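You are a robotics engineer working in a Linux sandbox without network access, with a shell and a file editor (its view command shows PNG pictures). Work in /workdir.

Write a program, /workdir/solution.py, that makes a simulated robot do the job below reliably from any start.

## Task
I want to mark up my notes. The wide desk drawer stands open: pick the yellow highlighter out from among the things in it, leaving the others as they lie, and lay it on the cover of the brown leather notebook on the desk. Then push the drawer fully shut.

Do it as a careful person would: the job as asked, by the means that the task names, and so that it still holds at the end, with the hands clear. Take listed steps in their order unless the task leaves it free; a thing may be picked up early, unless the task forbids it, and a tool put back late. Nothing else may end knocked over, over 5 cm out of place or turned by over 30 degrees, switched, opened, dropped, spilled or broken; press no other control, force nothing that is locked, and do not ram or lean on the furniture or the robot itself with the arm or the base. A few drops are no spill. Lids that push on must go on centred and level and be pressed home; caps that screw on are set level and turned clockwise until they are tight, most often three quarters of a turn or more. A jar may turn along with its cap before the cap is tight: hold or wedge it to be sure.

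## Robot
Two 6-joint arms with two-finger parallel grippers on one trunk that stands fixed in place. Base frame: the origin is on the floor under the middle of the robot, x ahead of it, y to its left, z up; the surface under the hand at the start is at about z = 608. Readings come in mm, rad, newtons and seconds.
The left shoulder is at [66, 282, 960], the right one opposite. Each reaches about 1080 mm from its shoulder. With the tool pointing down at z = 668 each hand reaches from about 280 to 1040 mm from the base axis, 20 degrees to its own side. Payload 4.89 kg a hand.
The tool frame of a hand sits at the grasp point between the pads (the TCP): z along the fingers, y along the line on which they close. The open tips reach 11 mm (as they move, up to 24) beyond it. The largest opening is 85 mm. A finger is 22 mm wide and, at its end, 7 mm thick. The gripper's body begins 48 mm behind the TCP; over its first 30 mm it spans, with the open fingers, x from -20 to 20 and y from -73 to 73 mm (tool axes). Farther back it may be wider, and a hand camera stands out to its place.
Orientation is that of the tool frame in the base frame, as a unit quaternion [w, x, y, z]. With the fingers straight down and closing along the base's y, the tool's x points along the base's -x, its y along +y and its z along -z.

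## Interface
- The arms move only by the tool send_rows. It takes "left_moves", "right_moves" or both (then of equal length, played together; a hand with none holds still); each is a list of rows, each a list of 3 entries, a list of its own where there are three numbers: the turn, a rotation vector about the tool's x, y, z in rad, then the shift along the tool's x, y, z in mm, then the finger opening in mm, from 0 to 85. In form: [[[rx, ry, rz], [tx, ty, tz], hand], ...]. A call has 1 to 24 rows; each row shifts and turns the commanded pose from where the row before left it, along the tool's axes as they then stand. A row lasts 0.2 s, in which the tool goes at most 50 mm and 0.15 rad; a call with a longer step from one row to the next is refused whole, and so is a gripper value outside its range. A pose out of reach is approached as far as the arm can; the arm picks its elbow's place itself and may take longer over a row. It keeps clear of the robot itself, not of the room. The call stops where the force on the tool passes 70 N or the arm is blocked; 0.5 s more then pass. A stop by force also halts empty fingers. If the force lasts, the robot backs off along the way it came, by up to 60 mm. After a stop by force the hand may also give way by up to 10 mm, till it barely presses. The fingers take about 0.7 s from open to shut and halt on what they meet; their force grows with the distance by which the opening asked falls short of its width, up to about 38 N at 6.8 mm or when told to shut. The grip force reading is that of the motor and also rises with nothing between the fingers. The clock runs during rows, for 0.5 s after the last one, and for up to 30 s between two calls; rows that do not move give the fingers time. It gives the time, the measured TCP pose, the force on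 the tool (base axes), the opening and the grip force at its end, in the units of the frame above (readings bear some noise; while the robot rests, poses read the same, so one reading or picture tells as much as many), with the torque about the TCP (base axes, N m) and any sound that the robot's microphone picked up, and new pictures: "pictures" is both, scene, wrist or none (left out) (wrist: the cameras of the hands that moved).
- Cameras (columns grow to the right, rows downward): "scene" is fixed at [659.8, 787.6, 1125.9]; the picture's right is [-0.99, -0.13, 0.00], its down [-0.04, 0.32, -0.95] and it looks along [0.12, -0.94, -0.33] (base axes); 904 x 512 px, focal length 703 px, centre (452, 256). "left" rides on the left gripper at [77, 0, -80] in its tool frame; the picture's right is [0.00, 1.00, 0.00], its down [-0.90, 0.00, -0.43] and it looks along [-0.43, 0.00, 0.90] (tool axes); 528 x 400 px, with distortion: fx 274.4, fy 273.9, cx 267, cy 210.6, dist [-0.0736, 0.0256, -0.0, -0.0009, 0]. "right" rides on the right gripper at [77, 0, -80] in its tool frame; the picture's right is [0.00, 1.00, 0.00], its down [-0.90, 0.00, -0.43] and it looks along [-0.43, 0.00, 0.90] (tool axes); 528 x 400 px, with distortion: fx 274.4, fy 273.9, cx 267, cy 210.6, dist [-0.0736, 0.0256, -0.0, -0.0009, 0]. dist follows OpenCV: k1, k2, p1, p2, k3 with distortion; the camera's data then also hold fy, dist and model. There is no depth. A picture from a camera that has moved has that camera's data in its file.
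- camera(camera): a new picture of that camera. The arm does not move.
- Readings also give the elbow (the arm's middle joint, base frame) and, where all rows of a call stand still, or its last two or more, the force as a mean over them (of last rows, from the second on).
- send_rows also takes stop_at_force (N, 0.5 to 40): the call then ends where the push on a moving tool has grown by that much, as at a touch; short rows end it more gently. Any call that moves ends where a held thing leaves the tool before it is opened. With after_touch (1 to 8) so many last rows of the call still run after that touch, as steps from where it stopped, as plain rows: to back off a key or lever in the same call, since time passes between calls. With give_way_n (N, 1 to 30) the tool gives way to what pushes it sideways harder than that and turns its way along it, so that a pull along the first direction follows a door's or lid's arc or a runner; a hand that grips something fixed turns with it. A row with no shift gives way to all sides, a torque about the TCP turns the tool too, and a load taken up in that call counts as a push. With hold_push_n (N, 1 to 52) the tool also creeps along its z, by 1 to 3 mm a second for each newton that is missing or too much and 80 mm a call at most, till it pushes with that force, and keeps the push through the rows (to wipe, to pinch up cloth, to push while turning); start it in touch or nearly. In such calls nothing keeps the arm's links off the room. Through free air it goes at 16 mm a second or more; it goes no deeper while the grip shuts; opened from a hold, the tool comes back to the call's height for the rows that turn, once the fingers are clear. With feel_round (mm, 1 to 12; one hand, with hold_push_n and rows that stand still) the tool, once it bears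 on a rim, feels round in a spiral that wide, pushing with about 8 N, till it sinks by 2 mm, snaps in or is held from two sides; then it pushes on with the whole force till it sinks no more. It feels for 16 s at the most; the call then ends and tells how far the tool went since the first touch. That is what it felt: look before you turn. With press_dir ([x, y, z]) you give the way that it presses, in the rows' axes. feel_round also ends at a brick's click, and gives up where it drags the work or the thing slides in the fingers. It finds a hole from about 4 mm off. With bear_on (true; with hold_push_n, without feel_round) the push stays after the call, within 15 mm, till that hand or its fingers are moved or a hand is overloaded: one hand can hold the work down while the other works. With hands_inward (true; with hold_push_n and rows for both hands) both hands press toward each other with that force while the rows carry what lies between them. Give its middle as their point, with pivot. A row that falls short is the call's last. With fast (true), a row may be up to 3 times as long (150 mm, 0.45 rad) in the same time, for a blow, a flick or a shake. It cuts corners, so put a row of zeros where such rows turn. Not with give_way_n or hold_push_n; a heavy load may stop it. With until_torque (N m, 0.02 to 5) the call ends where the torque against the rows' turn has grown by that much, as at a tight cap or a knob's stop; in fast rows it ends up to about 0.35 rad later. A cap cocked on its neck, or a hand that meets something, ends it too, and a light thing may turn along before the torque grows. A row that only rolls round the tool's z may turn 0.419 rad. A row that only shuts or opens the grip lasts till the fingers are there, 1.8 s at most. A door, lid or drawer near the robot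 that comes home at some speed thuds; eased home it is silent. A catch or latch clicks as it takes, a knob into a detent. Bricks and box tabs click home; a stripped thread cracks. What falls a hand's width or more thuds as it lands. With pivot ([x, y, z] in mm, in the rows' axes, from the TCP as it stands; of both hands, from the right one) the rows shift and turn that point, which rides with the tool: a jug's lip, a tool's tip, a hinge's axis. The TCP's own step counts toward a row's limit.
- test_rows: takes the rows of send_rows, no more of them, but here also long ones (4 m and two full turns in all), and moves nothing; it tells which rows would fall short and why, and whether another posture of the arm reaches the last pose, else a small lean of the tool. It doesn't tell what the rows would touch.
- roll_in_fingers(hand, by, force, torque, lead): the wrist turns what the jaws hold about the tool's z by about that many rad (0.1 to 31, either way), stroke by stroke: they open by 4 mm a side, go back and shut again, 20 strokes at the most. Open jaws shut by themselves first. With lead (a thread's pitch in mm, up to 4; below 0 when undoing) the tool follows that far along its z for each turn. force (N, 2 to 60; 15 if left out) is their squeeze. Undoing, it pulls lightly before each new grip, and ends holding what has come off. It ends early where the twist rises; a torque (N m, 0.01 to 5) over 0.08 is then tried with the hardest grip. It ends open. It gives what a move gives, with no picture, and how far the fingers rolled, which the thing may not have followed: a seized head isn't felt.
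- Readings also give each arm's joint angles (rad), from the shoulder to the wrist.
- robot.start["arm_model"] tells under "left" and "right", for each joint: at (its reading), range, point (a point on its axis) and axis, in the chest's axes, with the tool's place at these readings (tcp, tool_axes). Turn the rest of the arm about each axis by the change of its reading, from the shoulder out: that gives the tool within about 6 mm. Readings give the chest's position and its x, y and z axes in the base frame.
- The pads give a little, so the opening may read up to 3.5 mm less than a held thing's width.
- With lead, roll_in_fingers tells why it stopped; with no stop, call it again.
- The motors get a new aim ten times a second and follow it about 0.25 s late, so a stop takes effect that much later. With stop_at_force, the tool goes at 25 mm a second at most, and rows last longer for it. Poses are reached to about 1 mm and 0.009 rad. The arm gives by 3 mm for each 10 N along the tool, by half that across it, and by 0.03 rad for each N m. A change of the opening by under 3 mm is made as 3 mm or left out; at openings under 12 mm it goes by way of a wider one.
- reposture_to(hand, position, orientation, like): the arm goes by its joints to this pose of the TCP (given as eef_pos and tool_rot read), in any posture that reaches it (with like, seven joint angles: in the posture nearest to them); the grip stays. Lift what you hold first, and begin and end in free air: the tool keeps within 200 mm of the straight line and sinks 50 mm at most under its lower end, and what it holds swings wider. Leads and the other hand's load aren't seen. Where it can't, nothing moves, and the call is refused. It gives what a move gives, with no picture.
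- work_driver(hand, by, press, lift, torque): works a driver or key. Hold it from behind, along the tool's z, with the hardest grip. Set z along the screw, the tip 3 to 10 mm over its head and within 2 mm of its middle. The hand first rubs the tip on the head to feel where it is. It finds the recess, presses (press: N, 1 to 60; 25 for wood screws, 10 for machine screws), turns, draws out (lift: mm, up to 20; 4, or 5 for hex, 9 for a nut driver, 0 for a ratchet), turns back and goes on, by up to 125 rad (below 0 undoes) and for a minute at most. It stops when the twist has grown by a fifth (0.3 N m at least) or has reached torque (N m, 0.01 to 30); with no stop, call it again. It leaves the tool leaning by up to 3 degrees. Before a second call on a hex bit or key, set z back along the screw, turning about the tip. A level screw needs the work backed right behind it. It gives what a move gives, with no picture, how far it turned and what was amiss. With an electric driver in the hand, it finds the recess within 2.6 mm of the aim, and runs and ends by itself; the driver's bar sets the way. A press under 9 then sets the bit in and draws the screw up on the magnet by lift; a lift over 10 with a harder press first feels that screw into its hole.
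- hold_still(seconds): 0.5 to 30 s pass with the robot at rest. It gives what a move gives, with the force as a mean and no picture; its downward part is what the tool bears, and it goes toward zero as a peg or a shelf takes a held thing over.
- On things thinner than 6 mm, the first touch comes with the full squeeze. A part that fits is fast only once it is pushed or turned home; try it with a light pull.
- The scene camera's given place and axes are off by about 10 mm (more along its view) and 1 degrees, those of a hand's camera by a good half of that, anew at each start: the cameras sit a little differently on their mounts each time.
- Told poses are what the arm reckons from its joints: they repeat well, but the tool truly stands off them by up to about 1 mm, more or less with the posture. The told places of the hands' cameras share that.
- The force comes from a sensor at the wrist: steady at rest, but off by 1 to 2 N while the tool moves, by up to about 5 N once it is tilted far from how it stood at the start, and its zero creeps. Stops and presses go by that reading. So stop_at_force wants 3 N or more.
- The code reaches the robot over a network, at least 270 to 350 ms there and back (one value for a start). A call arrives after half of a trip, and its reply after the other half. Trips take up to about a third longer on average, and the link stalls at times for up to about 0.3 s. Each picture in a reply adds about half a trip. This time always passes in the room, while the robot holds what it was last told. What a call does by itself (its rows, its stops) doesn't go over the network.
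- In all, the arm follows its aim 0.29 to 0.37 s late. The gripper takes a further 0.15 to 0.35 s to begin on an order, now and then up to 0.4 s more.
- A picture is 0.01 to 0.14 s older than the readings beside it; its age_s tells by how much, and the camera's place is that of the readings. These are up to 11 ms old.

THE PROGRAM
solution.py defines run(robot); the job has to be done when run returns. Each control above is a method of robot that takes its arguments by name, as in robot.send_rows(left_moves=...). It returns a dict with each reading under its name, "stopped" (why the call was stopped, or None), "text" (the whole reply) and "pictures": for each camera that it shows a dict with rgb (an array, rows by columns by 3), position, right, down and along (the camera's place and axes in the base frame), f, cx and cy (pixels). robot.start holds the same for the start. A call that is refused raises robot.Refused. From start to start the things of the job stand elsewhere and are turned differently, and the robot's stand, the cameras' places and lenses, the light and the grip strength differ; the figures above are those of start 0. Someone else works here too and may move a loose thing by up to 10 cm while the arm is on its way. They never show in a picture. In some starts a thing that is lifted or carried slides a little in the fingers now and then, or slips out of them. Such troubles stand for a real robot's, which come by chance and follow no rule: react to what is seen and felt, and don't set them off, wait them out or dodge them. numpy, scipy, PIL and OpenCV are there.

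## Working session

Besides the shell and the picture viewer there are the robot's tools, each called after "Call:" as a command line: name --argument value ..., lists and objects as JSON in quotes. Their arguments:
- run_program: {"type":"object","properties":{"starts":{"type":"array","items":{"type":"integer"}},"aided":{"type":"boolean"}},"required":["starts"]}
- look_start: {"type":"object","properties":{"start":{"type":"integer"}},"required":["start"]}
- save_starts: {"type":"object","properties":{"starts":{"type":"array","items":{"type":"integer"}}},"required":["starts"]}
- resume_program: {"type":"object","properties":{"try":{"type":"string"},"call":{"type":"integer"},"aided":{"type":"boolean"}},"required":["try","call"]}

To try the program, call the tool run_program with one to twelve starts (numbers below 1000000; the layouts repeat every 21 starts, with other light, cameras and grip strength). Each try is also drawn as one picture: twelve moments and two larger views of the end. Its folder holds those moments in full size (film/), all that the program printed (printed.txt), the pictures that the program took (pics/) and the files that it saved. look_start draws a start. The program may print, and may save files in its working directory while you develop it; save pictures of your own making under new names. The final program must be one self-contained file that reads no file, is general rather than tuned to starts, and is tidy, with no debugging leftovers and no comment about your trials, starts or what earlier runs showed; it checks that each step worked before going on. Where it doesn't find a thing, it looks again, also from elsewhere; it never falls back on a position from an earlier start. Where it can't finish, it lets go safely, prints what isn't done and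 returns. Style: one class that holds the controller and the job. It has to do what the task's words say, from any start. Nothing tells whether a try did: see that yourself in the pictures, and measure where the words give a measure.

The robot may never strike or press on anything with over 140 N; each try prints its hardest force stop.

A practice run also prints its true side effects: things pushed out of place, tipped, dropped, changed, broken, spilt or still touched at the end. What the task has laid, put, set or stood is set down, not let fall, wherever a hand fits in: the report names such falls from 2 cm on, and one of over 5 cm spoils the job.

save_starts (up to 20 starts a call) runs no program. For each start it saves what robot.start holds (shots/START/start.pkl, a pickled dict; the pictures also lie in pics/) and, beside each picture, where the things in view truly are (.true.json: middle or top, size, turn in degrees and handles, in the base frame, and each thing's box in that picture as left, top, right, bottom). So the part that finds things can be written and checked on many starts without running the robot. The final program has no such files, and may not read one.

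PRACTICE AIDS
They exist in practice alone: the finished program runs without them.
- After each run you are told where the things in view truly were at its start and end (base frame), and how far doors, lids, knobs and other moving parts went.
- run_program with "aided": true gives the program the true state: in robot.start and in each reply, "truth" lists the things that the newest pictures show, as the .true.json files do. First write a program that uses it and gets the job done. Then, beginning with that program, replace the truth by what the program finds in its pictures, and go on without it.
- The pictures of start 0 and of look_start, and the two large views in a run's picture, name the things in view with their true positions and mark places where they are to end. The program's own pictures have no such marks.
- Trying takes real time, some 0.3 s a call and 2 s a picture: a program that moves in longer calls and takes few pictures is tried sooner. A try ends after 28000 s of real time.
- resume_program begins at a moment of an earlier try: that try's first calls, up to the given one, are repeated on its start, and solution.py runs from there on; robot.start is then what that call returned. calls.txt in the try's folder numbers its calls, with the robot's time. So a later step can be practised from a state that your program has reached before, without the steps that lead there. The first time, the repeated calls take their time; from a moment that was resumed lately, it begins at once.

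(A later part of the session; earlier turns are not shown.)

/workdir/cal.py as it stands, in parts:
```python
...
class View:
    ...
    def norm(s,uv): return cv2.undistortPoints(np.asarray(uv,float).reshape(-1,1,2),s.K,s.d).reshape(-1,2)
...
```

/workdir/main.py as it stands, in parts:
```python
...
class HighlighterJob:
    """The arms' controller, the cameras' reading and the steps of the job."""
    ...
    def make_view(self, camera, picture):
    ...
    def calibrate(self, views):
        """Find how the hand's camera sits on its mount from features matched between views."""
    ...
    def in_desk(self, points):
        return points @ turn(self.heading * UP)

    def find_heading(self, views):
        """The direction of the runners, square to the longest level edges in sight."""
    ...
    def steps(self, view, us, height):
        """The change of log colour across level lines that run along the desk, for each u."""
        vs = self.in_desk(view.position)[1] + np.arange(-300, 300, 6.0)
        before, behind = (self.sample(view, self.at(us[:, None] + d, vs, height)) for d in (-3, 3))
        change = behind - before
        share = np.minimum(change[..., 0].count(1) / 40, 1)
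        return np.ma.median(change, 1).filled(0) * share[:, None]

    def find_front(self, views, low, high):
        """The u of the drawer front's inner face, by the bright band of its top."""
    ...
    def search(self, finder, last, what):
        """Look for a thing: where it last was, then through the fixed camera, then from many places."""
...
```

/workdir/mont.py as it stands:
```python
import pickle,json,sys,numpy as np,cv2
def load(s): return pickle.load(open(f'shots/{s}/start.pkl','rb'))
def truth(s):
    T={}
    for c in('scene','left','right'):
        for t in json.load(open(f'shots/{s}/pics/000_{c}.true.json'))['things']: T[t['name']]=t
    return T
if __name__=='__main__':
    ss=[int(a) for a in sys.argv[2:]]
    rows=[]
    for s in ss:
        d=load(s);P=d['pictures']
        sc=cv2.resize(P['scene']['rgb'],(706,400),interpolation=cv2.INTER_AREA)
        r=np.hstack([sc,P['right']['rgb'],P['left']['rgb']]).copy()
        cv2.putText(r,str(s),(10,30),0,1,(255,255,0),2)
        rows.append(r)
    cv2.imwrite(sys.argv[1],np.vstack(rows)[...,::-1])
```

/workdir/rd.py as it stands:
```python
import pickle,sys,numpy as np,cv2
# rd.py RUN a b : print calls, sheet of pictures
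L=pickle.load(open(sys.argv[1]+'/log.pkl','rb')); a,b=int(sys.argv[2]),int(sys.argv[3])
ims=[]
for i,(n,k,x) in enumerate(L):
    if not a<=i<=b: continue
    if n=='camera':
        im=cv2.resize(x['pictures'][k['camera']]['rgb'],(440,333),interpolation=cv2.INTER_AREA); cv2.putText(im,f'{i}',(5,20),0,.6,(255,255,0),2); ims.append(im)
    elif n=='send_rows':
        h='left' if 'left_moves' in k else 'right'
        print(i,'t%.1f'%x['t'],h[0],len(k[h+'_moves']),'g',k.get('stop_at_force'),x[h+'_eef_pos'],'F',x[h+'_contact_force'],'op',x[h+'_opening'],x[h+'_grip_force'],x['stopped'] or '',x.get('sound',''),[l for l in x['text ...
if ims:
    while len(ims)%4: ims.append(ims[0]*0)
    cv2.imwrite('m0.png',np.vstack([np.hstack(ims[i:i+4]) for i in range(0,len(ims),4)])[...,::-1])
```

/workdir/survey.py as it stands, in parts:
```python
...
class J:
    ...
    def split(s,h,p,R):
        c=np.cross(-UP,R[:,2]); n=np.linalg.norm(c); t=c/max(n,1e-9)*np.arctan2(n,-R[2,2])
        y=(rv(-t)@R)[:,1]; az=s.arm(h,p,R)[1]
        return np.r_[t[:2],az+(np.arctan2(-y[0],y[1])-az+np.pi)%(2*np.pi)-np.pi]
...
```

```bash
cd /workdir && python3 rd.py runs/022_start39 0 28 | tail -12 && python3 rd.py runs/022_start39 59 78 | cut -c1-150 && python3 rd.py runs/022_start39 0 28 >/dev/null; cat prof.py; ls cache | head -80; ls runs
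```

```text
1 t2.6 l 1 g None [585.9, 233.6, 1046.4] F [0.0, -0.3, 0.1] op 85.2 0.1   
2 t5.7 l 10 g None [429.8, 560.1, 1100.5] F [-0.3, 0.3, 0.3] op 85.2 0.2   
4 t9.2 r 11 g None [840.0, -87.4, 994.1] F [-0.4, 0.0, 0.1] op 85.2 0.0   
7 t12.9 r 8 g None [694.5, 3.3, 873.8] F [0.9, -1.0, 1.1] op 85.2 0.1   
10 t15.5 r 3 g None [720.6, 4.3, 881.8] F [0.3, 0.1, -0.1] op 85.2 0.0   
13 t18.6 r 6 g None [738.1, 40.6, 825.8] F [-0.3, 0.1, 0.3] op 85.2 0.0   
16 t21.8 r 6 g None [821.9, 43.0, 830.1] F [-0.5, 0.1, -0.2] op 85.2 0.1   
19 t24.4 r 3 g None [830.7, -41.0, 826.9] F [-0.4, 0.8, 0.0] op 85.2 0.0   
22 t27.6 r 6 g None [737.4, -32.7, 826.4] F [0.4, 0.0, -0.5] op 85.2 0.1   
25 t30.8 r 6 g None [786.2, 3.7, 821.7] F [-0.2, -0.5, -0.7] op 85.2 0.0   
28 t45.8 r 3 g None [792.7, -1.0, 829.7] F [-0.4, -0.2, 0.7] op 25.5 0.0   
59 t106.2 r 5 g 8 [584.6, -27.6, 694.2] F [0.7, -0.9, 1.2] op 0.0 33.8   
60 t110.2 r 15 g None [623.3, -26.2, 693.7] F [-12.9, -4.3, 1.3] op 0.0 30.8   
61 t116.1 r 24 g 15 [742.9, -26.1, 693.7] F [-12.7, -3.5, 2.6] op 0.0 31.0   
62 t121.4 r 21 g 15 [848.3, -26.1, 693.8] F [-12.1, -3.8, 0.9] op 0.0 31.4   
63 t122.6 r 1 g None [849.4, -26.1, 693.7] F [-12.7, -3.4, 1.4] op 0.0 30.5   
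64 t123.8 r 1 g None [851.5, -26.0, 693.9] F [-12.0, -3.2, 1.3] op 0.0 30.9   
65 t125.2 r 1 g None [852.5, -26.0, 693.8] F [-12.7, -3.4, 1.1] op 0.0 30.6   
66 t126.4 r 1 g None [854.1, -26.1, 694.0] F [-13.0, -3.7, 1.2] op 0.0 30.9   
67 t127.7 r 1 g None [855.5, -26.0, 693.8] F [-12.4, -3.6, 1.2] op 0.0 30.8   
68 t128.9 r 1 g None [857.2, -26.1, 693.8] F [-12.4, -3.4, 1.5] op 0.0 31.2   
69 t130.1 r 1 g None [858.8, -26.0, 693.8] F [-12.6, -3.3, 2.1] op 0.0 30.8   
70 t131.3 r 1 g None [859.6, -26.2, 693.7] F [-12.8, -3.7, 0.8] op 0.0 31.2   
71 t132.5 r 1 g None [862.1, -26.2, 693.8] F [-12.4, -4.6, 0.4] op 0.0 31.2   
72 t133.8 r 1 g None [863.1, -26.0, 693.8] F [-12.8, -3.6, 0.2] op 0.0 30.5   
73 t135.0 r 1 g None [864.8, -26.0, 693.8] F [-12.9, -3.7, 0.2] op 0.0 30.7   
74 t136.3 r 1 g None [865.9, -26.0, 694.0] F [-12.8, -3.8, 0.3] op 0.0 30.8   
75 t137.5 r 1 g None [868.2, -26.0, 693.9] F [-11.5, -4.6, 0.5] op 0.0 30.8   
76 t138.7 r 1 g None [869.1, -26.2, 694.0] F [-13.1, -3.9, 0.5] op 0.0 31.0   
77 t140.6 r 4 g None [854.0, -25.9, 694.9] F [0.9, -1.3, 0.1] op 0.0 33.1   
78 t143.0 r 7 g None [748.7, -26.7, 693.1] F [1.3, -1.3, 0.6] op 0.0 32.9   
import sys,glob,pickle,numpy as np,cv2,main,os
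from types import SimpleNamespace as NS
from ev import setup
from mont import truth
def one(run):
    j,V,s=setup(run)
    T=truth(s%21); p=T['highlighter']
    pen=NS(centre=np.array(p['centre'],float),axis=np.array([np.cos(np.radians(p['yaw'])),np.sin(np.radians(p['yaw'])),0]))
    for v in V: v.state={k:x for k,x in v.state.items() if k!='pictures' and k!='truth'}; v.tones=None
    d={k:getattr(j,k) for k in ('heading','front','edge','middle','mount','hand','shoulder','book')}
    return run,d,V,pen
def load(name):
    run,d,V,pen=pickle.load(open('cache/'+name+'.pkl','rb'))
    j=main.HighlighterJob.__new__(main.HighlighterJob); j.__dict__.update(d)
    for v in V: v.tones=np.log(cv2.GaussianBlur(v.rgb.astype(np.float32),(0,0),0.8)+4)
    return j,V,pen
def names(): return sorted(os.path.basename(p)[:-4] for p in glob.glob('cache/*.pkl'))
if __name__=='__main__':
    for r in sorted(glob.glob('runs/0*')):
        if os.path.exists(r+'/log.pkl') and r[5:8]>='006' and not os.path.exists('cache/'+r[5:]+'.pkl'):
            try: pickle.dump(one(r),open('cache/'+r[5:]+'.pkl','wb'))
            except Exception as e: print(r,repr(e))
006_start0.pkl
006_start1.pkl
006_start2.pkl
006_start3.pkl
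008_start10.pkl
008_start3.pkl
008_start5.pkl
008_start7.pkl
008_start8.pkl
008_start9.pkl
009_start11.pkl
009_start21.pkl
009_start24.pkl
009_start30.pkl
009_start6.pkl
009_start9.pkl
010_start22.pkl
010_start23.pkl
010_start25.pkl
010_start28.pkl
010_start29.pkl
010_start31.pkl
011_start29.pkl
012_start26.pkl
012_start27.pkl
012_start32.pkl
002_start4
003_start4
004_start0
004_start1
004_start11
004_start3
004_start5
004_start6
004_start8
004_start9
005_start4
006_start0
006_start1
006_start2
006_start3
007_start3
008_start10
008_start3
008_start5
008_start7
008_start8
008_start9
009_start11
009_start21
009_start24
009_start30
009_start6
009_start9
010_start22
010_start23
010_start25
010_start28
010_start29
010_start31
011_start29
012_start26
012_start27
012_start32
012_start43
013_start26
014_start48
014_start52
015_start48
015_start52
016_start42
016_start44
016_start45
016_start46
016_start47
016_start49
016_start50
016_start51
016_start53
016_start64
017_start12
017_start13
017_start14
017_start15
017_start16
017_start17
017_start18
017_start19
017_start20
018_start20
019_start18
020_start14
020_start17
020_start18
020_start20
021_start33
021_start34
021_start35
021_start36
021_start37
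021_start38
021_start39
021_start40
021_start41
021_start63
021_start66
021_start69
022_start39
```

View /workdir/m0.png

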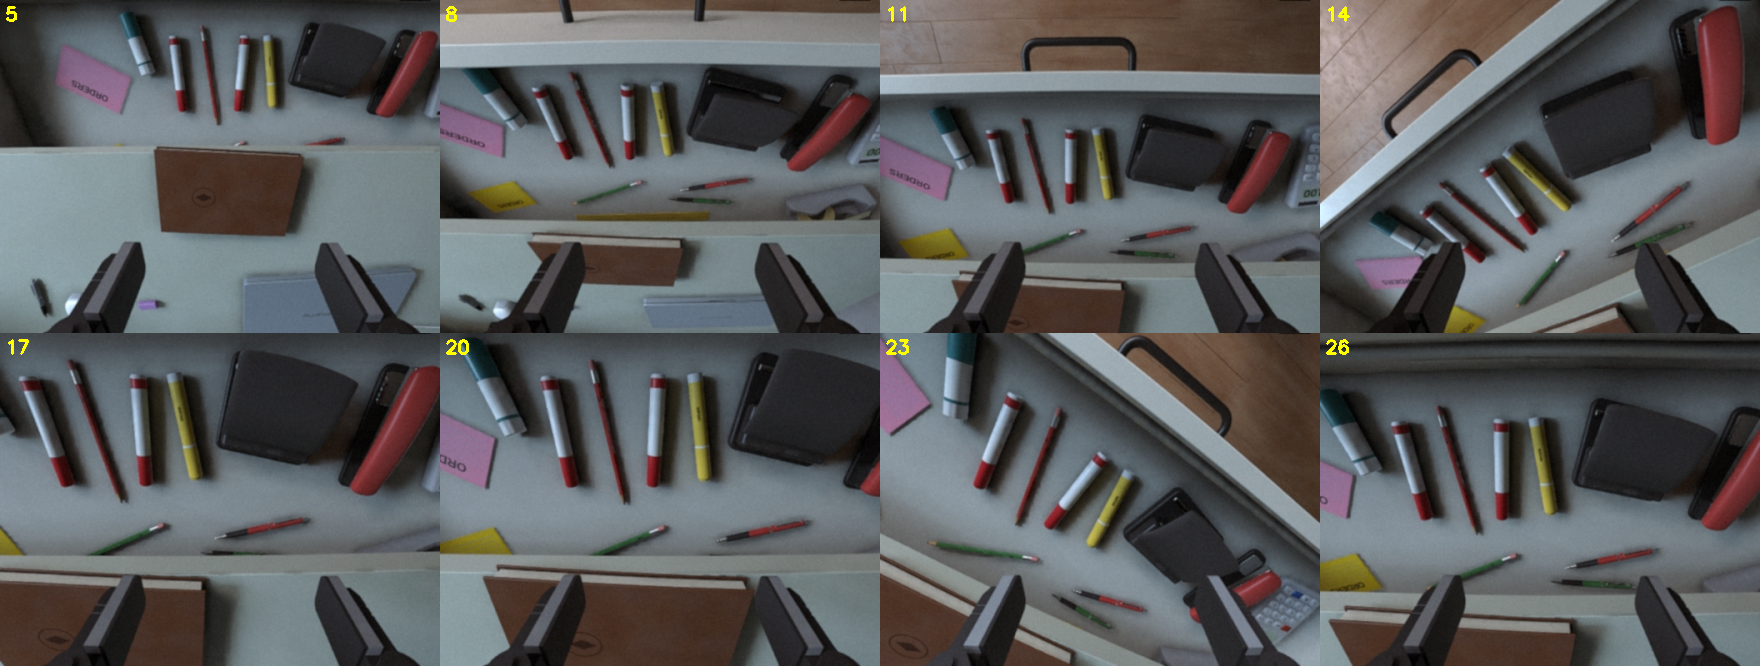

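```bash
cd /workdir && cat ev.py | head -60; cat mont.py | head -30; ls runs/021_start39/pics | head -30; cat runs/021_start39/pics/$(ls runs/021_start39/pics | grep json | sed -n 5p); ls runs/*/log.pkl | wc -l
```

```text
import main,pickle,glob,sys,numpy as np,re
from types import SimpleNamespace as NS
from mont import truth
np.set_printoptions(precision=0,suppress=True,linewidth=200)
def setup(run):
    L=pickle.load(open(run+'/log.pkl','rb')); s=int(re.search(r'start(\d+)',run).group(1))
    j=main.HighlighterJob(NS(start=L[0][2])); j.choose_hand=lambda:None; j.search=lambda *a:None
    j.take_stock(); V=[]
    for i,(n,k,x) in enumerate(L):
        if n=='send_rows': j.state=x
        if n=='camera':
            v=j.make_view(k['camera'],x['pictures'][k['camera']]); v.i=i; v.cam=k['camera']; v.state=j.state; V.append(v)
    W=[v for v in V if v.cam!='scene']; j.hand=W[0].cam; j.calibrate(W[:8]); j.heading=j.find_heading(W[:8])
    for v in W: j.seat(v,j.mount[j.hand])
    j.front=j.find_front(W[1:8],j.front-35,j.front+35); j.edge=j.find_edge(W[:8],j.front+100,j.front+330)
    return j,V,s
if __name__=='__main__':
  for run in sys.argv[1:]:
    j,V,s=setup(run); T=truth(s%21); c=np.array(T['leather notebook']['centre'])
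    out=[]
    for v in V[:26]:
        b=j.find_book(v)
        if b: out.append('%d:%.0f(%.1f)'%(v.i,np.linalg.norm((b.centre-c)[:2]),b.score))
    print(run[5:],' '.join(out))
    p=T['highlighter']; pen=NS(centre=np.array(p['centre']),axis=np.array([np.cos(np.radians(p['yaw'])),np.sin(np.radians(p['yaw'])),0]))
    f=j.fit_pen(V[1:8],pen); f.centre[2]=616.5; f.axis=main.unit(f.axis*[1,1,0]); out=[]
    for v in V[8:12]:
        q=j.fit_pen([v],f); out.append((v.i,q and np.array(q.seen),bool(j.shows(v,f))))
    print('     len %.0f'%f.length,'along %.1f'%((f.centre-pen.centre)@pen.axis),out)
import pickle,json,sys,numpy as np,cv2
def load(s): return pickle.load(open(f'shots/{s}/start.pkl','rb'))
def truth(s):
    T={}
    for c in('scene','left','right'):
        for t in json.load(open(f'shots/{s}/pics/000_{c}.true.json'))['things']: T[t['name']]=t
    return T
if __name__=='__main__':
    ss=[int(a) for a in sys.argv[2:]]
    rows=[]
    for s in ss:
        d=load(s);P=d['pictures']
        sc=cv2.resize(P['scene']['rgb'],(706,400),interpolation=cv2.INTER_AREA)
        r=np.hstack([sc,P['right']['rgb'],P['left']['rgb']]).copy()
        cv2.putText(r,str(s),(10,30),0,1,(255,255,0),2)
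        rows.append(r)
    cv2.imwrite(sys.argv[1],np.vstack(rows)[...,::-1])
000_left.json
000_left.png
000_right.json
000_right.png
000_scene.json
000_scene.png
006_right.json
006_right.png
010_right.json
010_right.png
013_right.json
013_right.png
017_right.json
017_right.png
020_right.json
020_right.png
024_right.json
024_right.png
027_right.json
027_right.png
031_right.json
031_right.png
035_right.json
035_right.png
039_right.json
039_right.png
041_right.json
041_right.png
047_right.json
047_right.png
{"position": [593.3, 3.5, 922.4], "right": [0.0002, 1.0, 0.0074], "down": [0.6969, -0.0055, 0.7172], "along": [0.7172, 0.0051, -0.6969], "f": 274.4, "cx": 267.0, "cy": 210.6, "fy": 273.9, "dist": [-0.0736, 0.0256, -0.0, -0.0009, 0], "model": "radial", "age_s": 0.105}58
```

```bash
cd /workdir && mkdir -p ecache && cat > edg.py <<'EOF'
import main,pickle,glob,sys,os,re,json,numpy as np,cv2
from types import SimpleNamespace as NS
from scipy.spatial.transform import Rotation as R
from mont import truth,load
C=np.array([[0,1,0],[-.9,0,-.43],[-.43,0,.9]]).T; C=R.from_matrix(C).as_matrix()
def pic(p):
    d=json.load(open(p[:-4]+'.json')); d['rgb']=cv2.imread(p)[...,::-1].copy(); return d
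def build(run):
    s=int(re.search(r'start(\d+)',run).group(1)); st=load(s%21)
    P=sorted(p for p in glob.glob(run+'/pics/*.png') if '000_' not in os.path.basename(p) and 'scene' not in p)[:8]
    hand='left' if 'left' in P[0] else 'right'
    j=main.HighlighterJob(NS(start=st)); j.hand=hand; V=[]
    for p in P:
        d=pic(p); A=np.array([d[k] for k in('right','down','along')]).T@C.T; q=R.from_matrix(A).as_quat()
        j.state={hand+'_tool_rot':[q[3],*q[:3]],hand+'_opening':85,hand+'_eef_pos':np.array(d['position'])-A@main.CAMERA_IN_TOOL}
        V.append(j.make_view(hand,d))
    j.calibrate(V); j.heading=j.find_heading(V)
    c=np.array(truth(s%21)['wide desk drawer']['centre'],float); u,j.middle,_=j.in_desk(c)
    for v in V: v.tones=None
    return dict(heading=j.heading,middle=j.middle,hand=hand,mount=j.mount),V,u
def get(name):
    d,V,u=pickle.load(open('ecache/'+name+'.pkl','rb'))
    j=main.HighlighterJob.__new__(main.HighlighterJob); j.__dict__.update(d)
    for v in V: v.tones=np.log(cv2.GaussianBlur(v.rgb.astype(np.float32),(0,0),0.8)+4)
    return j,V,u
def names(): return sorted(os.path.basename(p)[:-4] for p in glob.glob('ecache/*.pkl'))
if __name__=='__main__':
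    seen={n.split('_')[1] for n in names()}
    for r in sorted(glob.glob('runs/0*'),reverse=True):
        k=r.split('_')[1]
        if r[5:8]<'006' or k in seen or r[5:8] in('011','013','015','007'): continue
        try: pickle.dump(build(r),open('ecache/'+r[5:]+'.pkl','wb')); seen.add(k)
        except Exception as e: print(r,repr(e))
EOF
time python3 edg.py; ls ecache | wc -l
cat > edg2.py <<'EOF'
from edg import *
for n in names():
    j,V,u=get(n)
    try: f=j.find_front(V[1:],u-180,u-110)
    except Exception as e: print(n,e); continue
    us=np.arange(f+100,f+330)
    lower=sum(np.linalg.norm(j.steps(v,us,main.DESK_UNDERSIDE),axis=1) for v in V)
    upper=sum(j.steps(v,us,main.DESK_TOP).mean(1) for v in V)
    sc=np.sqrt(lower*upper.clip(0)); t=u+78
    near=abs(us-t)<6
    print(n,'front %.0f'%(f-u),'edge %.0f'%(us[sc.argmax()]-u),'true %.2f (l %.2f u %.2f) rival %.2f at %.0f'%(sc[near].max(),lower[near].max(),upper[near].max(),sc[abs(us-t)>9].max(),us[np.where(abs(us-t)>9,sc,0).argmax()]-t))
EOF
python3 edg2.py
```

```text
runs/022_start39 FileNotFoundError(2, 'No such file or directory')
runs/021_start41 FileNotFoundError(2, 'No such file or directory')
runs/021_start40 FileNotFoundError(2, 'No such file or directory')
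runs/021_start39 FileNotFoundError(2, 'No such file or directory')
runs/021_start38 FileNotFoundError(2, 'No such file or directory')
runs/021_start37 FileNotFoundError(2, 'No such file or directory')
runs/021_start36 FileNotFoundError(2, 'No such file or directory')
runs/021_start35 FileNotFoundError(2, 'No such file or directory')
runs/021_start34 FileNotFoundError(2, 'No such file or directory')
runs/021_start33 FileNotFoundError(2, 'No such file or directory')
runs/020_start20 FileNotFoundError(2, 'No such file or directory')
runs/020_start18 FileNotFoundError(2, 'No such file or directory')
runs/020_start17 FileNotFoundError(2, 'No such file or directory')
runs/020_start14 FileNotFoundError(2, 'No such file or directory')
runs/019_start18 FileNotFoundError(2, 'No such file or directory')
runs/018_start20 FileNotFoundError(2, 'No such file or directory')
runs/017_start20 FileNotFoundError(2, 'No such file or directory')
runs/017_start19 FileNotFoundError(2, 'No such file or directory')
runs/017_start18 FileNotFoundError(2, 'No such file or directory')
runs/017_start17 FileNotFoundError(2, 'No such file or directory')
runs/017_start16 FileNotFoundError(2, 'No such file or directory')
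runs/017_start15 FileNotFoundError(2, 'No such file or directory')
runs/017_start14 FileNotFoundError(2, 'No such file or directory')
runs/017_start13 FileNotFoundError(2, 'No such file or directory')
runs/017_start12 FileNotFoundError(2, 'No such file or directory')
39
006_start0 front -143 edge 75 true 2.55 (l 6.48 u 1.03) rival 1.06 at -32
006_start1 front -142 edge 78 true 1.78 (l 4.59 u 0.71) rival 0.79 at -26
006_start2 front -142 edge 76 true 3.28 (l 7.80 u 1.40) rival 1.64 at -28
008_start10 front -144 edge 76 true 1.80 (l 4.36 u 0.76) rival 0.77 at -27
008_start3 front -144 edge 76 true 1.89 (l 3.51 u 1.12) rival 0.85 at -22
008_start5 front -142 edge 75 true 2.18 (l 5.65 u 0.86) rival 1.16 at -26
008_start7 front -143 edge 79 true 3.04 (l 6.82 u 1.36) rival 1.29 at -24
008_start8 front -143 edge 77 true 1.53 (l 4.68 u 0.54) rival 0.75 at -28
009_start11 front -144 edge 77 true 2.56 (l 6.01 u 1.09) rival 1.18 at -27
009_start21 front -143 edge 78 true 3.78 (l 9.09 u 1.57) rival 1.99 at -26
009_start24 front -143 edge 77 true 2.10 (l 4.25 u 1.12) rival 0.94 at -22
009_start30 front -145 edge 73 true 1.17 (l 4.21 u 0.39) rival 0.64 at -26
009_start6 front -143 edge 78 true 2.61 (l 5.85 u 1.18) rival 1.14 at -27
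009_start9 front -144 edge 77 true 3.08 (l 6.27 u 1.59) rival 1.37 at -23
010_start22 front -142 edge 76 true 2.91 (l 6.69 u 1.26) rival 1.32 at -27
010_start23 front -142 edge 76 true 1.21 (l 3.69 u 0.44) rival 0.59 at -28
010_start25 front -145 edge 77 true 0.88 (l 3.95 u 0.22) rival 0.69 at -29
010_start28 front -144 edge 77 true 2.34 (l 5.98 u 0.91) rival 1.02 at -28
010_start29 front -143 edge 76 true 2.30 (l 6.00 u 0.91) rival 1.13 at -28
010_start31 front -143 edge 77 true 1.66 (l 4.48 u 0.62) rival 0.81 at -28
012_start26 front -142 edge 79 true 3.52 (l 7.51 u 1.65) rival 1.58 at -22
012_start27 front -144 edge 73 true 0.93 (l 2.94 u 0.30) rival 0.73 at -10
012_start32 front -143 edge 77 true 2.51 (l 5.66 u 1.13) rival 0.93 at -18
012_start43 front -143 edge 79 true 1.33 (l 3.59 u 0.53) rival 0.73 at -24
014_start48 front -143 edge 76 true 1.80 (l 4.70 u 0.69) rival 0.88 at -28
014_start52 front -141 edge 79 true 2.11 (l 5.42 u 0.86) rival 0.87 at -26
016_start42 front -143 edge 77 true 1.36 (l 4.28 u 0.51) rival 0.63 at -22
016_start44 front -145 edge 77 true 2.74 (l 5.88 u 1.28) rival 1.24 at -27
016_start45 front -143 edge 76 true 2.61 (l 4.74 u 1.48) rival 1.06 at -23
016_start46 front -143 edge 76 true 1.10 (l 4.48 u 0.30) rival 0.87 at -27
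016_start47 front -142 edge 76 true 2.27 (l 4.85 u 1.06) rival 1.08 at -24
016_start49 front -143 edge 77 true 1.86 (l 4.91 u 0.74) rival 0.90 at -28
016_start50 front -144 edge 77 true 2.39 (l 5.87 u 0.97) rival 1.20 at -28
016_start51 front -142 edge 78 true 2.09 (l 5.12 u 0.90) rival 0.91 at -23
016_start53 front -144 edge 80 true 1.52 (l 4.14 u 0.58) rival 0.67 at -24
016_start64 front -144 edge 79 true 2.81 (l 6.53 u 1.21) rival 1.11 at -27
021_start63 front -142 edge 78 true 1.74 (l 4.52 u 0.74) rival 0.68 at -20
021_start66 front -142 edge 77 true 3.32 (l 5.93 u 1.88) rival 1.36 at -22
021_start69 front -144 edge 77 true 1.94 (l 4.99 u 0.75) rival 0.94 at -27
real	0m39.028s
user	0m42.570s
sys	0m2.034s
```

Call:
save_starts --starts '[12,13,14,15,16,17,18,19,20]'

```text
shots/12: start.pkl, pics/000_scene.true.json, pics/000_right.true.json, pics/000_left.true.json
shots/13: start.pkl, pics/000_scene.true.json, pics/000_right.true.json, pics/000_left.true.json
shots/14: start.pkl, pics/000_scene.true.json, pics/000_right.true.json, pics/000_left.true.json
shots/15: start.pkl, pics/000_scene.true.json, pics/000_right.true.json, pics/000_left.true.json
shots/16: start.pkl, pics/000_scene.true.json, pics/000_right.true.json, pics/000_left.true.json
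shots/17: start.pkl, pics/000_scene.true.json, pics/000_right.true.json, pics/000_left.true.json
shots/18: start.pkl, pics/000_scene.true.json, pics/000_right.true.json, pics/000_left.true.json
shots/19: start.pkl, pics/000_scene.true.json, pics/000_right.true.json, pics/000_left.true.json
shots/20: start.pkl, pics/000_scene.true.json, pics/000_right.true.json, pics/000_left.true.json
```

```bash
cd /workdir && python3 edg.py; ls ecache | wc -l; python3 edg2.py | grep -E "^(017|018|019|02)"; cat > edg3.py <<'EOF'
from edg import *
import matplotlib; 
EOF
python3 -c "import matplotlib; print(matplotlib.__version__)"
```

```text
57
017_start12 front -145 edge 76 true 2.15 (l 5.45 u 0.86) rival 1.09 at -29
017_start13 front -145 edge 75 true 2.05 (l 5.61 u 0.78) rival 0.86 at -24
017_start15 front -143 edge 77 true 3.02 (l 5.05 u 1.82) rival 1.28 at -21
017_start16 front -143 edge 76 true 2.56 (l 6.53 u 1.01) rival 1.28 at -28
017_start19 front -144 edge 76 true 1.52 (l 4.39 u 0.59) rival 0.74 at -26
020_start14 front -144 edge 77 true 1.73 (l 4.44 u 0.68) rival 0.79 at -29
020_start17 front -144 edge 77 true 2.94 (l 6.49 u 1.33) rival 1.18 at -29
020_start18 front -143 edge 76 true 1.76 (l 7.14 u 0.48) rival 1.44 at -28
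020_start20 front -144 edge 77 true 2.09 (l 4.81 u 0.91) rival 0.95 at -28
021_start33 front -142 edge 76 true 2.11 (l 5.18 u 0.87) rival 0.95 at -28
021_start34 front -144 edge 78 true 2.44 (l 5.81 u 1.03) rival 0.99 at -28
021_start35 front -142 edge 77 true 2.99 (l 6.94 u 1.30) rival 1.29 at -26
021_start36 front -142 edge 76 true 2.23 (l 4.72 u 1.09) rival 1.01 at -24
021_start37 front -143 edge 77 true 2.20 (l 5.43 u 0.89) rival 1.09 at -29
021_start38 front -143 edge 78 true 2.28 (l 5.29 u 0.99) rival 0.96 at -28
021_start40 front -143 edge 78 true 1.19 (l 3.76 u 0.46) rival 0.55 at -26
021_start41 front -143 edge 76 true 2.52 (l 5.82 u 1.09) rival 1.08 at -29
021_start63 front -142 edge 78 true 1.74 (l 4.52 u 0.74) rival 0.68 at -20
021_start66 front -142 edge 77 true 3.32 (l 5.93 u 1.88) rival 1.36 at -22
021_start69 front -144 edge 77 true 1.94 (l 4.99 u 0.75) rival 0.94 at -27
022_start39 front -143 edge 59 true 0.56 (l 3.94 u 0.10) rival 0.61 at -19Traceback (most recent call last):
  File "<string>", line 1, in <module>
    import matplotlib; print(matplotlib.__version__)
    ^^^^^^^^^^^^^^^^^
ModuleNotFoundError: No module named 'matplotlib'
```

```bash
cd /workdir && cat > edg3.py <<'EOF'
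from edg import *
D={}
for n in names():
    j,V,u=get(n)
    us=np.arange(-110,170)+u+77
    D[n]=dict(lo=np.array([j.steps(v,us,main.DESK_UNDERSIDE) for v in V]),up=np.array([j.steps(v,us,main.DESK_TOP) for v in V]),cam=np.array([j.in_desk(v.position)-[u+77,0,0] for v in V]))
pickle.dump(D,open('edgeprof.pkl','wb'))
EOF
python3 edg3.py; cat > edg4.py <<'EOF'
import pickle,numpy as np,cv2
np.set_printoptions(precision=2,suppress=True,linewidth=200)
D=pickle.load(open('edgeprof.pkl','rb')); x=np.arange(-110,170); m=(x>=-120)&(x<110)
for n,d in D.items():
    lo=np.linalg.norm(d['lo'],axis=2).sum(0); far=(abs(x)>9)&m
    print(n,'peak at %d  %.2f rival %.2f at %d'%(x[np.where(m,lo,0).argmax()],lo[abs(x)<6].max(),lo[far].max(),x[np.where(far,lo,0).argmax()]),'cam u',d['cam'][:,0].round(), 'signed',d['lo'][:,110].mean(1))
ims=[]
for n in ('022_start39','020_start18','012_start27','010_start25'):
    d=D[n]; im=np.vstack([np.repeat((128+300*d[k]).clip(0,255).astype(np.uint8),8,0) for k in('lo','up')]); im=cv2.resize(im,None,fx=4,fy=1.5,interpolation=0); cv2.line(im,(442,0),(442,400),(255,0,0),1); cv2.putText(im,n,(5,20),0,.6,(255,255,0),2); ims.append(im)
cv2.imwrite('m1.png',np.vstack(ims)[...,::-1])
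EOF
python3 edg4.py | cut -c1-190
```

```text
006_start0 peak at -1  6.48 rival 1.17 at -28 cam u [ -48. -286. -240. -212. -131. -128. -209. -175.] signed [0.   0.69 0.4  0.41 0.44 0.46 0.55 0.42]
006_start1 peak at 1  4.59 rival 0.82 at -14 cam u [  -3. -286. -236. -205. -126. -127. -206. -170.] signed [0.06 0.73 0.27 0.3  0.2  0.23 0.32 0.25]
006_start2 peak at 0  7.80 rival 1.71 at -18 cam u [  35. -282. -234. -204. -124. -124. -205. -168.] signed [0.   0.94 0.7  0.78 0.27 0.32 0.83 0.62]
008_start10 peak at 0  4.36 rival 1.10 at -18 cam u [ -60. -294. -243. -207. -132. -133. -217. -176.] signed [-0.12  0.81  0.22  0.32  0.11  0.2   0.4   0.29]
008_start3 peak at 0  3.51 rival 0.93 at 24 cam u [ -26. -261. -208. -175.  -97.  -98. -177. -143.] signed [-0.02  0.5   0.35  0.34  0.07  0.08  0.37  0.25]
008_start5 peak at -1  5.65 rival 0.92 at -13 cam u [ -43. -273. -222. -189. -112. -112. -194. -156.] signed [-0.06  0.59  0.68  0.43  0.14  0.16  0.51  0.39]
008_start7 peak at 2  6.82 rival 1.15 at -14 cam u [ -60. -291. -239. -210. -129. -128. -208. -173.] signed [-0.1   0.81  0.28  0.21  0.15  0.2   0.32  0.26]
008_start8 peak at 1  4.68 rival 0.85 at -19 cam u [ -41. -280. -235. -206. -126. -125. -203. -170.] signed [-0.03  0.88  0.27  0.24  0.23  0.26  0.3   0.23]
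009_start11 peak at 0  6.01 rival 1.22 at -17 cam u [ -70. -295. -244. -213. -134. -135. -214. -178.] signed [-0.06  0.86  0.44  0.54  0.29  0.32  0.56  0.36]
009_start21 peak at 1  9.09 rival 1.75 at -16 cam u [-105. -288. -237. -206. -141. -166. -208. -173.] signed [-0.09  0.99  0.74  0.68  0.38  0.73  0.79  0.55]
009_start24 peak at 1  4.25 rival 0.93 at -44 cam u [ -20. -256. -204. -176.  -94.  -95. -173. -139.] signed [0.05 0.57 0.41 0.42 0.13 0.11 0.39 0.32]
009_start30 peak at -3  4.21 rival 0.58 at 27 cam u [ -91. -262. -216. -190. -119. -143. -185. -151.] signed [0.05 0.3  0.31 0.19 0.18 0.26 0.23 0.17]
009_start6 peak at 1  5.85 rival 1.18 at -17 cam u [ -41. -290. -241. -211. -130. -131. -211. -175.] signed [-0.1   1.01  0.39  0.43  0.15  0.19  0.45  0.27]
009_start9 peak at 1  6.27 rival 1.29 at 25 cam u [ -63. -291. -246. -215. -136. -160. -214. -181.] signed [-0.15  0.69  0.44  0.44  0.17  0.33  0.62  0.54]
010_start22 peak at -1  6.69 rival 1.35 at -19 cam u [ -13. -279. -226. -195. -118. -118. -201. -163.] signed [-0.06  0.73  0.58  0.59  0.19  0.24  0.63  0.54]
010_start23 peak at 0  3.69 rival 0.77 at -18 cam u [ -57. -286. -236. -207. -125. -127. -208. -171.] signed [0.03 0.7  0.24 0.27 0.16 0.22 0.26 0.2 ]
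010_start25 peak at 1  3.95 rival 0.87 at -24 cam u [ -60. -302. -254. -222. -145. -145. -224. -189.] signed [0.   0.64 0.2  0.21 0.25 0.28 0.27 0.2 ]
010_start28 peak at 0  5.98 rival 1.26 at -20 cam u [ -67. -302. -251. -220. -142. -142. -218. -185.] signed [-0.08  0.91  0.33  0.49  0.32  0.37  0.51  0.41]
010_start29 peak at 0  6.00 rival 1.32 at -19 cam u [ -21. -293. -242. -209. -132. -132. -213. -177.] signed [-0.09  1.02  0.43  0.49  0.19  0.25  0.55  0.4 ]
010_start31 peak at 1  4.48 rival 0.92 at -16 cam u [ -54. -292. -241. -213. -131. -131. -213. -175.] signed [-0.06  0.8   0.33  0.35  0.14  0.23  0.38  0.23]
012_start26 peak at 2  7.51 rival 1.25 at -12 cam u [-308. -175.  -57. -265. -214. -181. -105. -104.] signed [ 0.12  0.6  -0.16  0.77  0.71  0.6   0.16  0.13]
012_start27 peak at -6  3.00 rival 1.30 at -10 cam u [-299. -213.  -41. -276. -230. -200. -120. -118.] signed [0.07 0.02 0.01 0.05 0.03 0.02 0.16 0.22]
012_start32 peak at 1  5.66 rival 1.07 at -17 cam u [-386. -221.  -58. -288. -238. -207. -128. -129.] signed [ 0.25  0.33 -0.08  1.05  0.42  0.5   0.24  0.27]
012_start43 peak at 2  3.59 rival 0.75 at -15 cam u [-587. -269. -220.  -15. -287. -235. -201. -126.] signed [0.01 0.07 0.16 0.06 0.55 0.21 0.2  0.13]
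014_start48 peak at -1  4.70 rival 0.97 at -16 cam u [ -80. -296. -244. -212. -134. -133. -211. -179.] signed [0.04 0.52 0.29 0.38 0.25 0.28 0.39 0.36]
014_start52 peak at 3  5.42 rival 1.06 at -15 cam u [ -73. -271. -226. -197. -115. -116. -196. -161.] signed [-0.1   0.67  0.21  0.12  0.07  0.09  0.2   0.13]
016_start42 peak at 1  4.28 rival 0.80 at -16 cam u [ -84. -291. -240. -207. -131. -156. -216. -175.] signed [-0.03  0.78  0.2   0.22  0.16  0.33  0.26  0.16]
016_start44 peak at 0  5.88 rival 1.29 at -18 cam u [ -55. -299. -248. -215. -138. -138. -220. -182.] signed [-0.1   0.87  0.37  0.56  0.21  0.26  0.61  0.4 ]
016_start45 peak at 0  4.74 rival 1.23 at 24 cam u [ -14. -252. -203. -172.  -93.  -92. -172. -137.] signed [0.03 0.62 0.46 0.48 0.12 0.1  0.53 0.38]
016_start46 peak at 0  4.48 rival 0.92 at -16 cam u [ -39. -293. -242. -211. -131. -131. -213. -176.] signed [-0.04  0.76  0.28  0.34  0.2   0.23  0.38  0.27]
016_start47 peak at -1  4.85 rival 1.04 at -14 cam u [ -68. -246. -199. -169.  -89.  -89. -168. -135.] signed [-0.1   0.69  0.59  0.46  0.    0.03  0.52  0.29]
016_start49 peak at 0  4.91 rival 0.97 at -17 cam u [ -56. -288. -240. -210. -130. -131. -210. -174.] signed [-0.05  0.76  0.36  0.33  0.25  0.3   0.42  0.3 ]
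016_start50 peak at 0  5.87 rival 1.14 at -19 cam u [ -55. -295. -244. -211. -134. -134. -216. -179.] signed [-0.08  0.67  0.38  0.52  0.28  0.35  0.56  0.51]
016_start51 peak at 2  5.12 rival 0.86 at 27 cam u [ -98. -270. -220. -193. -123. -148. -188. -155.] signed [-0.04  0.64  0.35  0.23  0.12  0.24  0.27  0.22]
016_start53 peak at 4  4.14 rival 0.81 at -14 cam u [ -80. -298. -246. -213. -137. -135. -214. -181.] signed [0.01 0.38 0.08 0.05 0.04 0.05 0.07 0.03]
016_start64 peak at 2  6.53 rival 0.97 at -19 cam u [-225.  -37. -296. -245. -216. -135. -133. -215.] signed [ 0.26 -0.07  0.8   0.41  0.5   0.26  0.34  0.42]
017_start12 peak at -1  5.45 rival 1.28 at -21 cam u [ -80. -297. -246. -212. -135. -138. -219. -181.] signed [-0.11  0.66  0.35  0.51  0.19  0.28  0.52  0.35]
017_start13 peak at -1  5.61 rival 1.51 at 97 cam u [ -55. -291. -246. -212. -136. -147. -217. -180.] signed [-0.03  0.58  0.34  0.39  0.41  0.5   0.46  0.31]
017_start15 peak at 0  5.05 rival 1.47 at 23 cam u [ -34. -258. -202. -175.  -93.  -93. -170. -137.] signed [-0.04  0.69  0.53  0.58  0.07  0.1   0.58  0.31]
017_start16 peak at 0  6.53 rival 1.38 at -19 cam u [ -32. -295. -243. -212. -134. -134. -213. -178.] signed [-0.13  1.01  0.47  0.53  0.24  0.29  0.56  0.51]
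017_start19 peak at 0  4.39 rival 0.88 at -15 cam u [ -68. -294. -241. -211. -132. -132. -211. -177.] signed [-0.    0.86  0.28  0.29  0.19  0.24  0.32  0.26]
020_start14 peak at 0  4.44 rival 1.01 at -21 cam u [ -42. -301. -250. -218. -139. -140. -218. -184.] signed [-0.07  0.74  0.26  0.33  0.22  0.3   0.34  0.26]
020_start17 peak at 0  6.49 rival 1.30 at -19 cam u [ -63. -288. -241. -211. -130. -131. -210. -176.] signed [-0.1   0.89  0.45  0.57  0.3   0.39  0.62  0.4 ]
020_start18 peak at 0  7.14 rival 2.38 at 38 cam u [ -93. -290. -240. -210. -130. -131. -209. -175.] signed [-0.09  1.03  0.62  0.66  0.25  0.3   0.6   0.51]
020_start20 peak at 0  4.81 rival 1.21 at -18 cam u [   6. -294. -243. -212. -133. -135. -215. -178.] signed [-0.03  0.85  0.31  0.41  0.16  0.21  0.47  0.27]
021_start33 peak at 0  5.18 rival 1.06 at -18 cam u [ -94. -271. -225. -196. -115. -126. -197. -159.] signed [-0.06  0.81  0.39  0.46  0.16  0.31  0.46  0.28]
021_start34 peak at 1  5.81 rival 1.50 at 99 cam u [ -44. -290. -241. -214. -132. -132. -212. -176.] signed [-0.08  0.71  0.41  0.36  0.33  0.36  0.48  0.36]
021_start35 peak at 1  6.94 rival 1.26 at -17 cam u [ -26. -281. -231. -199. -122. -122. -203. -165.] signed [-0.01  1.03  0.67  0.58  0.27  0.31  0.61  0.43]
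021_start36 peak at -1  4.72 rival 0.92 at 24 cam u [ -10. -247. -200. -171.  -90.  -89. -170. -135.] signed [0.02 0.55 0.55 0.43 0.09 0.11 0.47 0.32]
021_start37 peak at 0  5.43 rival 1.31 at -17 cam u [ -49. -292. -244. -212. -133. -134. -212. -178.] signed [-0.15  0.67  0.38  0.5   0.2   0.28  0.56  0.36]
021_start38 peak at 1  5.29 rival 1.07 at -18 cam u [ -52. -290. -241. -210. -132. -132. -214. -177.] signed [-0.1   0.79  0.33  0.41  0.18  0.29  0.45  0.29]
021_start40 peak at 3  3.76 rival 0.77 at -19 cam u [ -97. -292. -243. -217. -134. -134. -208. -177.] signed [-0.    0.53  0.14  0.17  0.1   0.13  0.12  0.12]
021_start41 peak at -1  5.82 rival 1.12 at -22 cam u [   4. -287. -240. -207. -131. -130. -215. -174.] signed [0.05 0.77 0.41 0.52 0.34 0.35 0.53 0.36]
021_start63 peak at 2  4.52 rival 0.81 at -11 cam u [-115. -280. -229. -200. -132. -146. -199. -165.] signed [-0.01  0.6   0.29  0.18  0.13  0.24  0.24  0.13]
021_start66 peak at 1  5.93 rival 1.63 at 24 cam u [ -17. -252. -201. -171.  -91.  -92. -171. -136.] signed [-0.01  0.83  0.56  0.65  0.11  0.13  0.68  0.39]
021_start69 peak at 0  4.99 rival 0.97 at -17 cam u [ -61. -298. -245. -217. -135. -135. -212. -180.] signed [0.01 0.81 0.29 0.39 0.24 0.25 0.46 0.33]
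022_start39 peak at 1  3.94 rival 2.67 at 40 cam u [-124. -286. -241. -210. -142. -131. -207. -174.] signed [0.09 0.69 0.21 0.21 0.25 0.26 0.24 0.17]
```

View /workdir/m1.png

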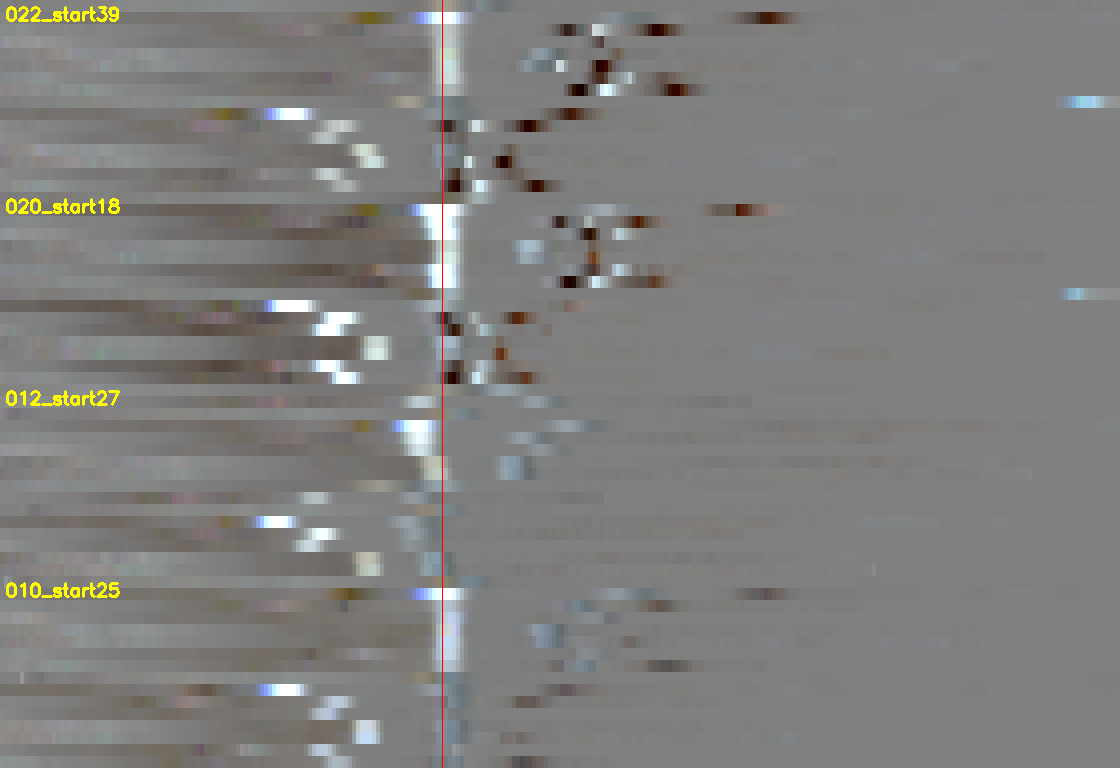

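```bash
cd /workdir && cat > edg5.py <<'EOF'
import pickle,numpy as np,cv2
np.set_printoptions(precision=2,suppress=True,linewidth=200)
D=pickle.load(open('edgeprof.pkl','rb')); x=np.arange(-110,170); m=(x>=-120)&(x<170)
N=lambda a:np.linalg.norm(a,axis=2)
opts={
 'old':lambda lo,up:N(lo).sum(0)*up.mean(2).sum(0).clip(0),
 'norm':lambda lo,up:N(lo).sum(0),
 'signed':lambda lo,up:lo.mean(2).sum(0),
 'sumnorm':lambda lo,up:np.linalg.norm(lo.sum(0).clip(0),axis=1),
 'sqrt':lambda lo,up:np.sqrt(N(lo.clip(0))).sum(0)**2,
 'clip':lambda lo,up:N(lo.clip(0)).sum(0),
 'median':lambda lo,up:np.median(N(lo.clip(0)),0),
}
for k,f in opts.items():
    out=[]
    for n,d in D.items():
        s=f(d['lo'],d['up']); far=(abs(x)>12)&m
        out.append((s[abs(x)<8].max()/s[far].max(),x[np.where(m,s,0).argmax()],s[abs(x)<8].max(),n))
    out.sort(); e=np.array([o[1] for o in out])
    print(k,'err',e.min(),e.max(),'minscore %.2f'%min(o[2] for o in out),[('%.2f'%o[0],o[3]) for o in out[:4]])
EOF
python3 edg5.py
```

```text
old err -18 3 minscore 0.32 [('0.86', '022_start39'), ('1.50', '020_start18'), ('1.60', '016_start46'), ('1.64', '010_start25')]
norm err -6 4 minscore 3.17 [('1.47', '022_start39'), ('2.99', '020_start18'), ('3.43', '017_start15'), ('3.64', '021_start66')]
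signed err -5 4 minscore 1.67 [('3.48', '017_start15'), ('3.76', '021_start66'), ('3.96', '008_start3'), ('4.10', '016_start45')]
sumnorm err -5 4 minscore 2.93 [('3.46', '017_start15'), ('3.74', '021_start66'), ('3.84', '008_start3'), ('4.07', '016_start45')]
sqrt err -4 4 minscore 19.47 [('5.30', '017_start15'), ('6.08', '008_start3'), ('6.35', '009_start9'), ('6.37', '021_start66')]
clip err -6 4 minscore 3.05 [('3.45', '017_start15'), ('3.60', '022_start39'), ('3.70', '021_start66'), ('3.82', '008_start3')]
median err -3 4 minscore 0.32 [('4.60', '017_start15'), ('5.20', '021_start66'), ('5.26', '012_start27'), ('5.44', '009_start9')]
```

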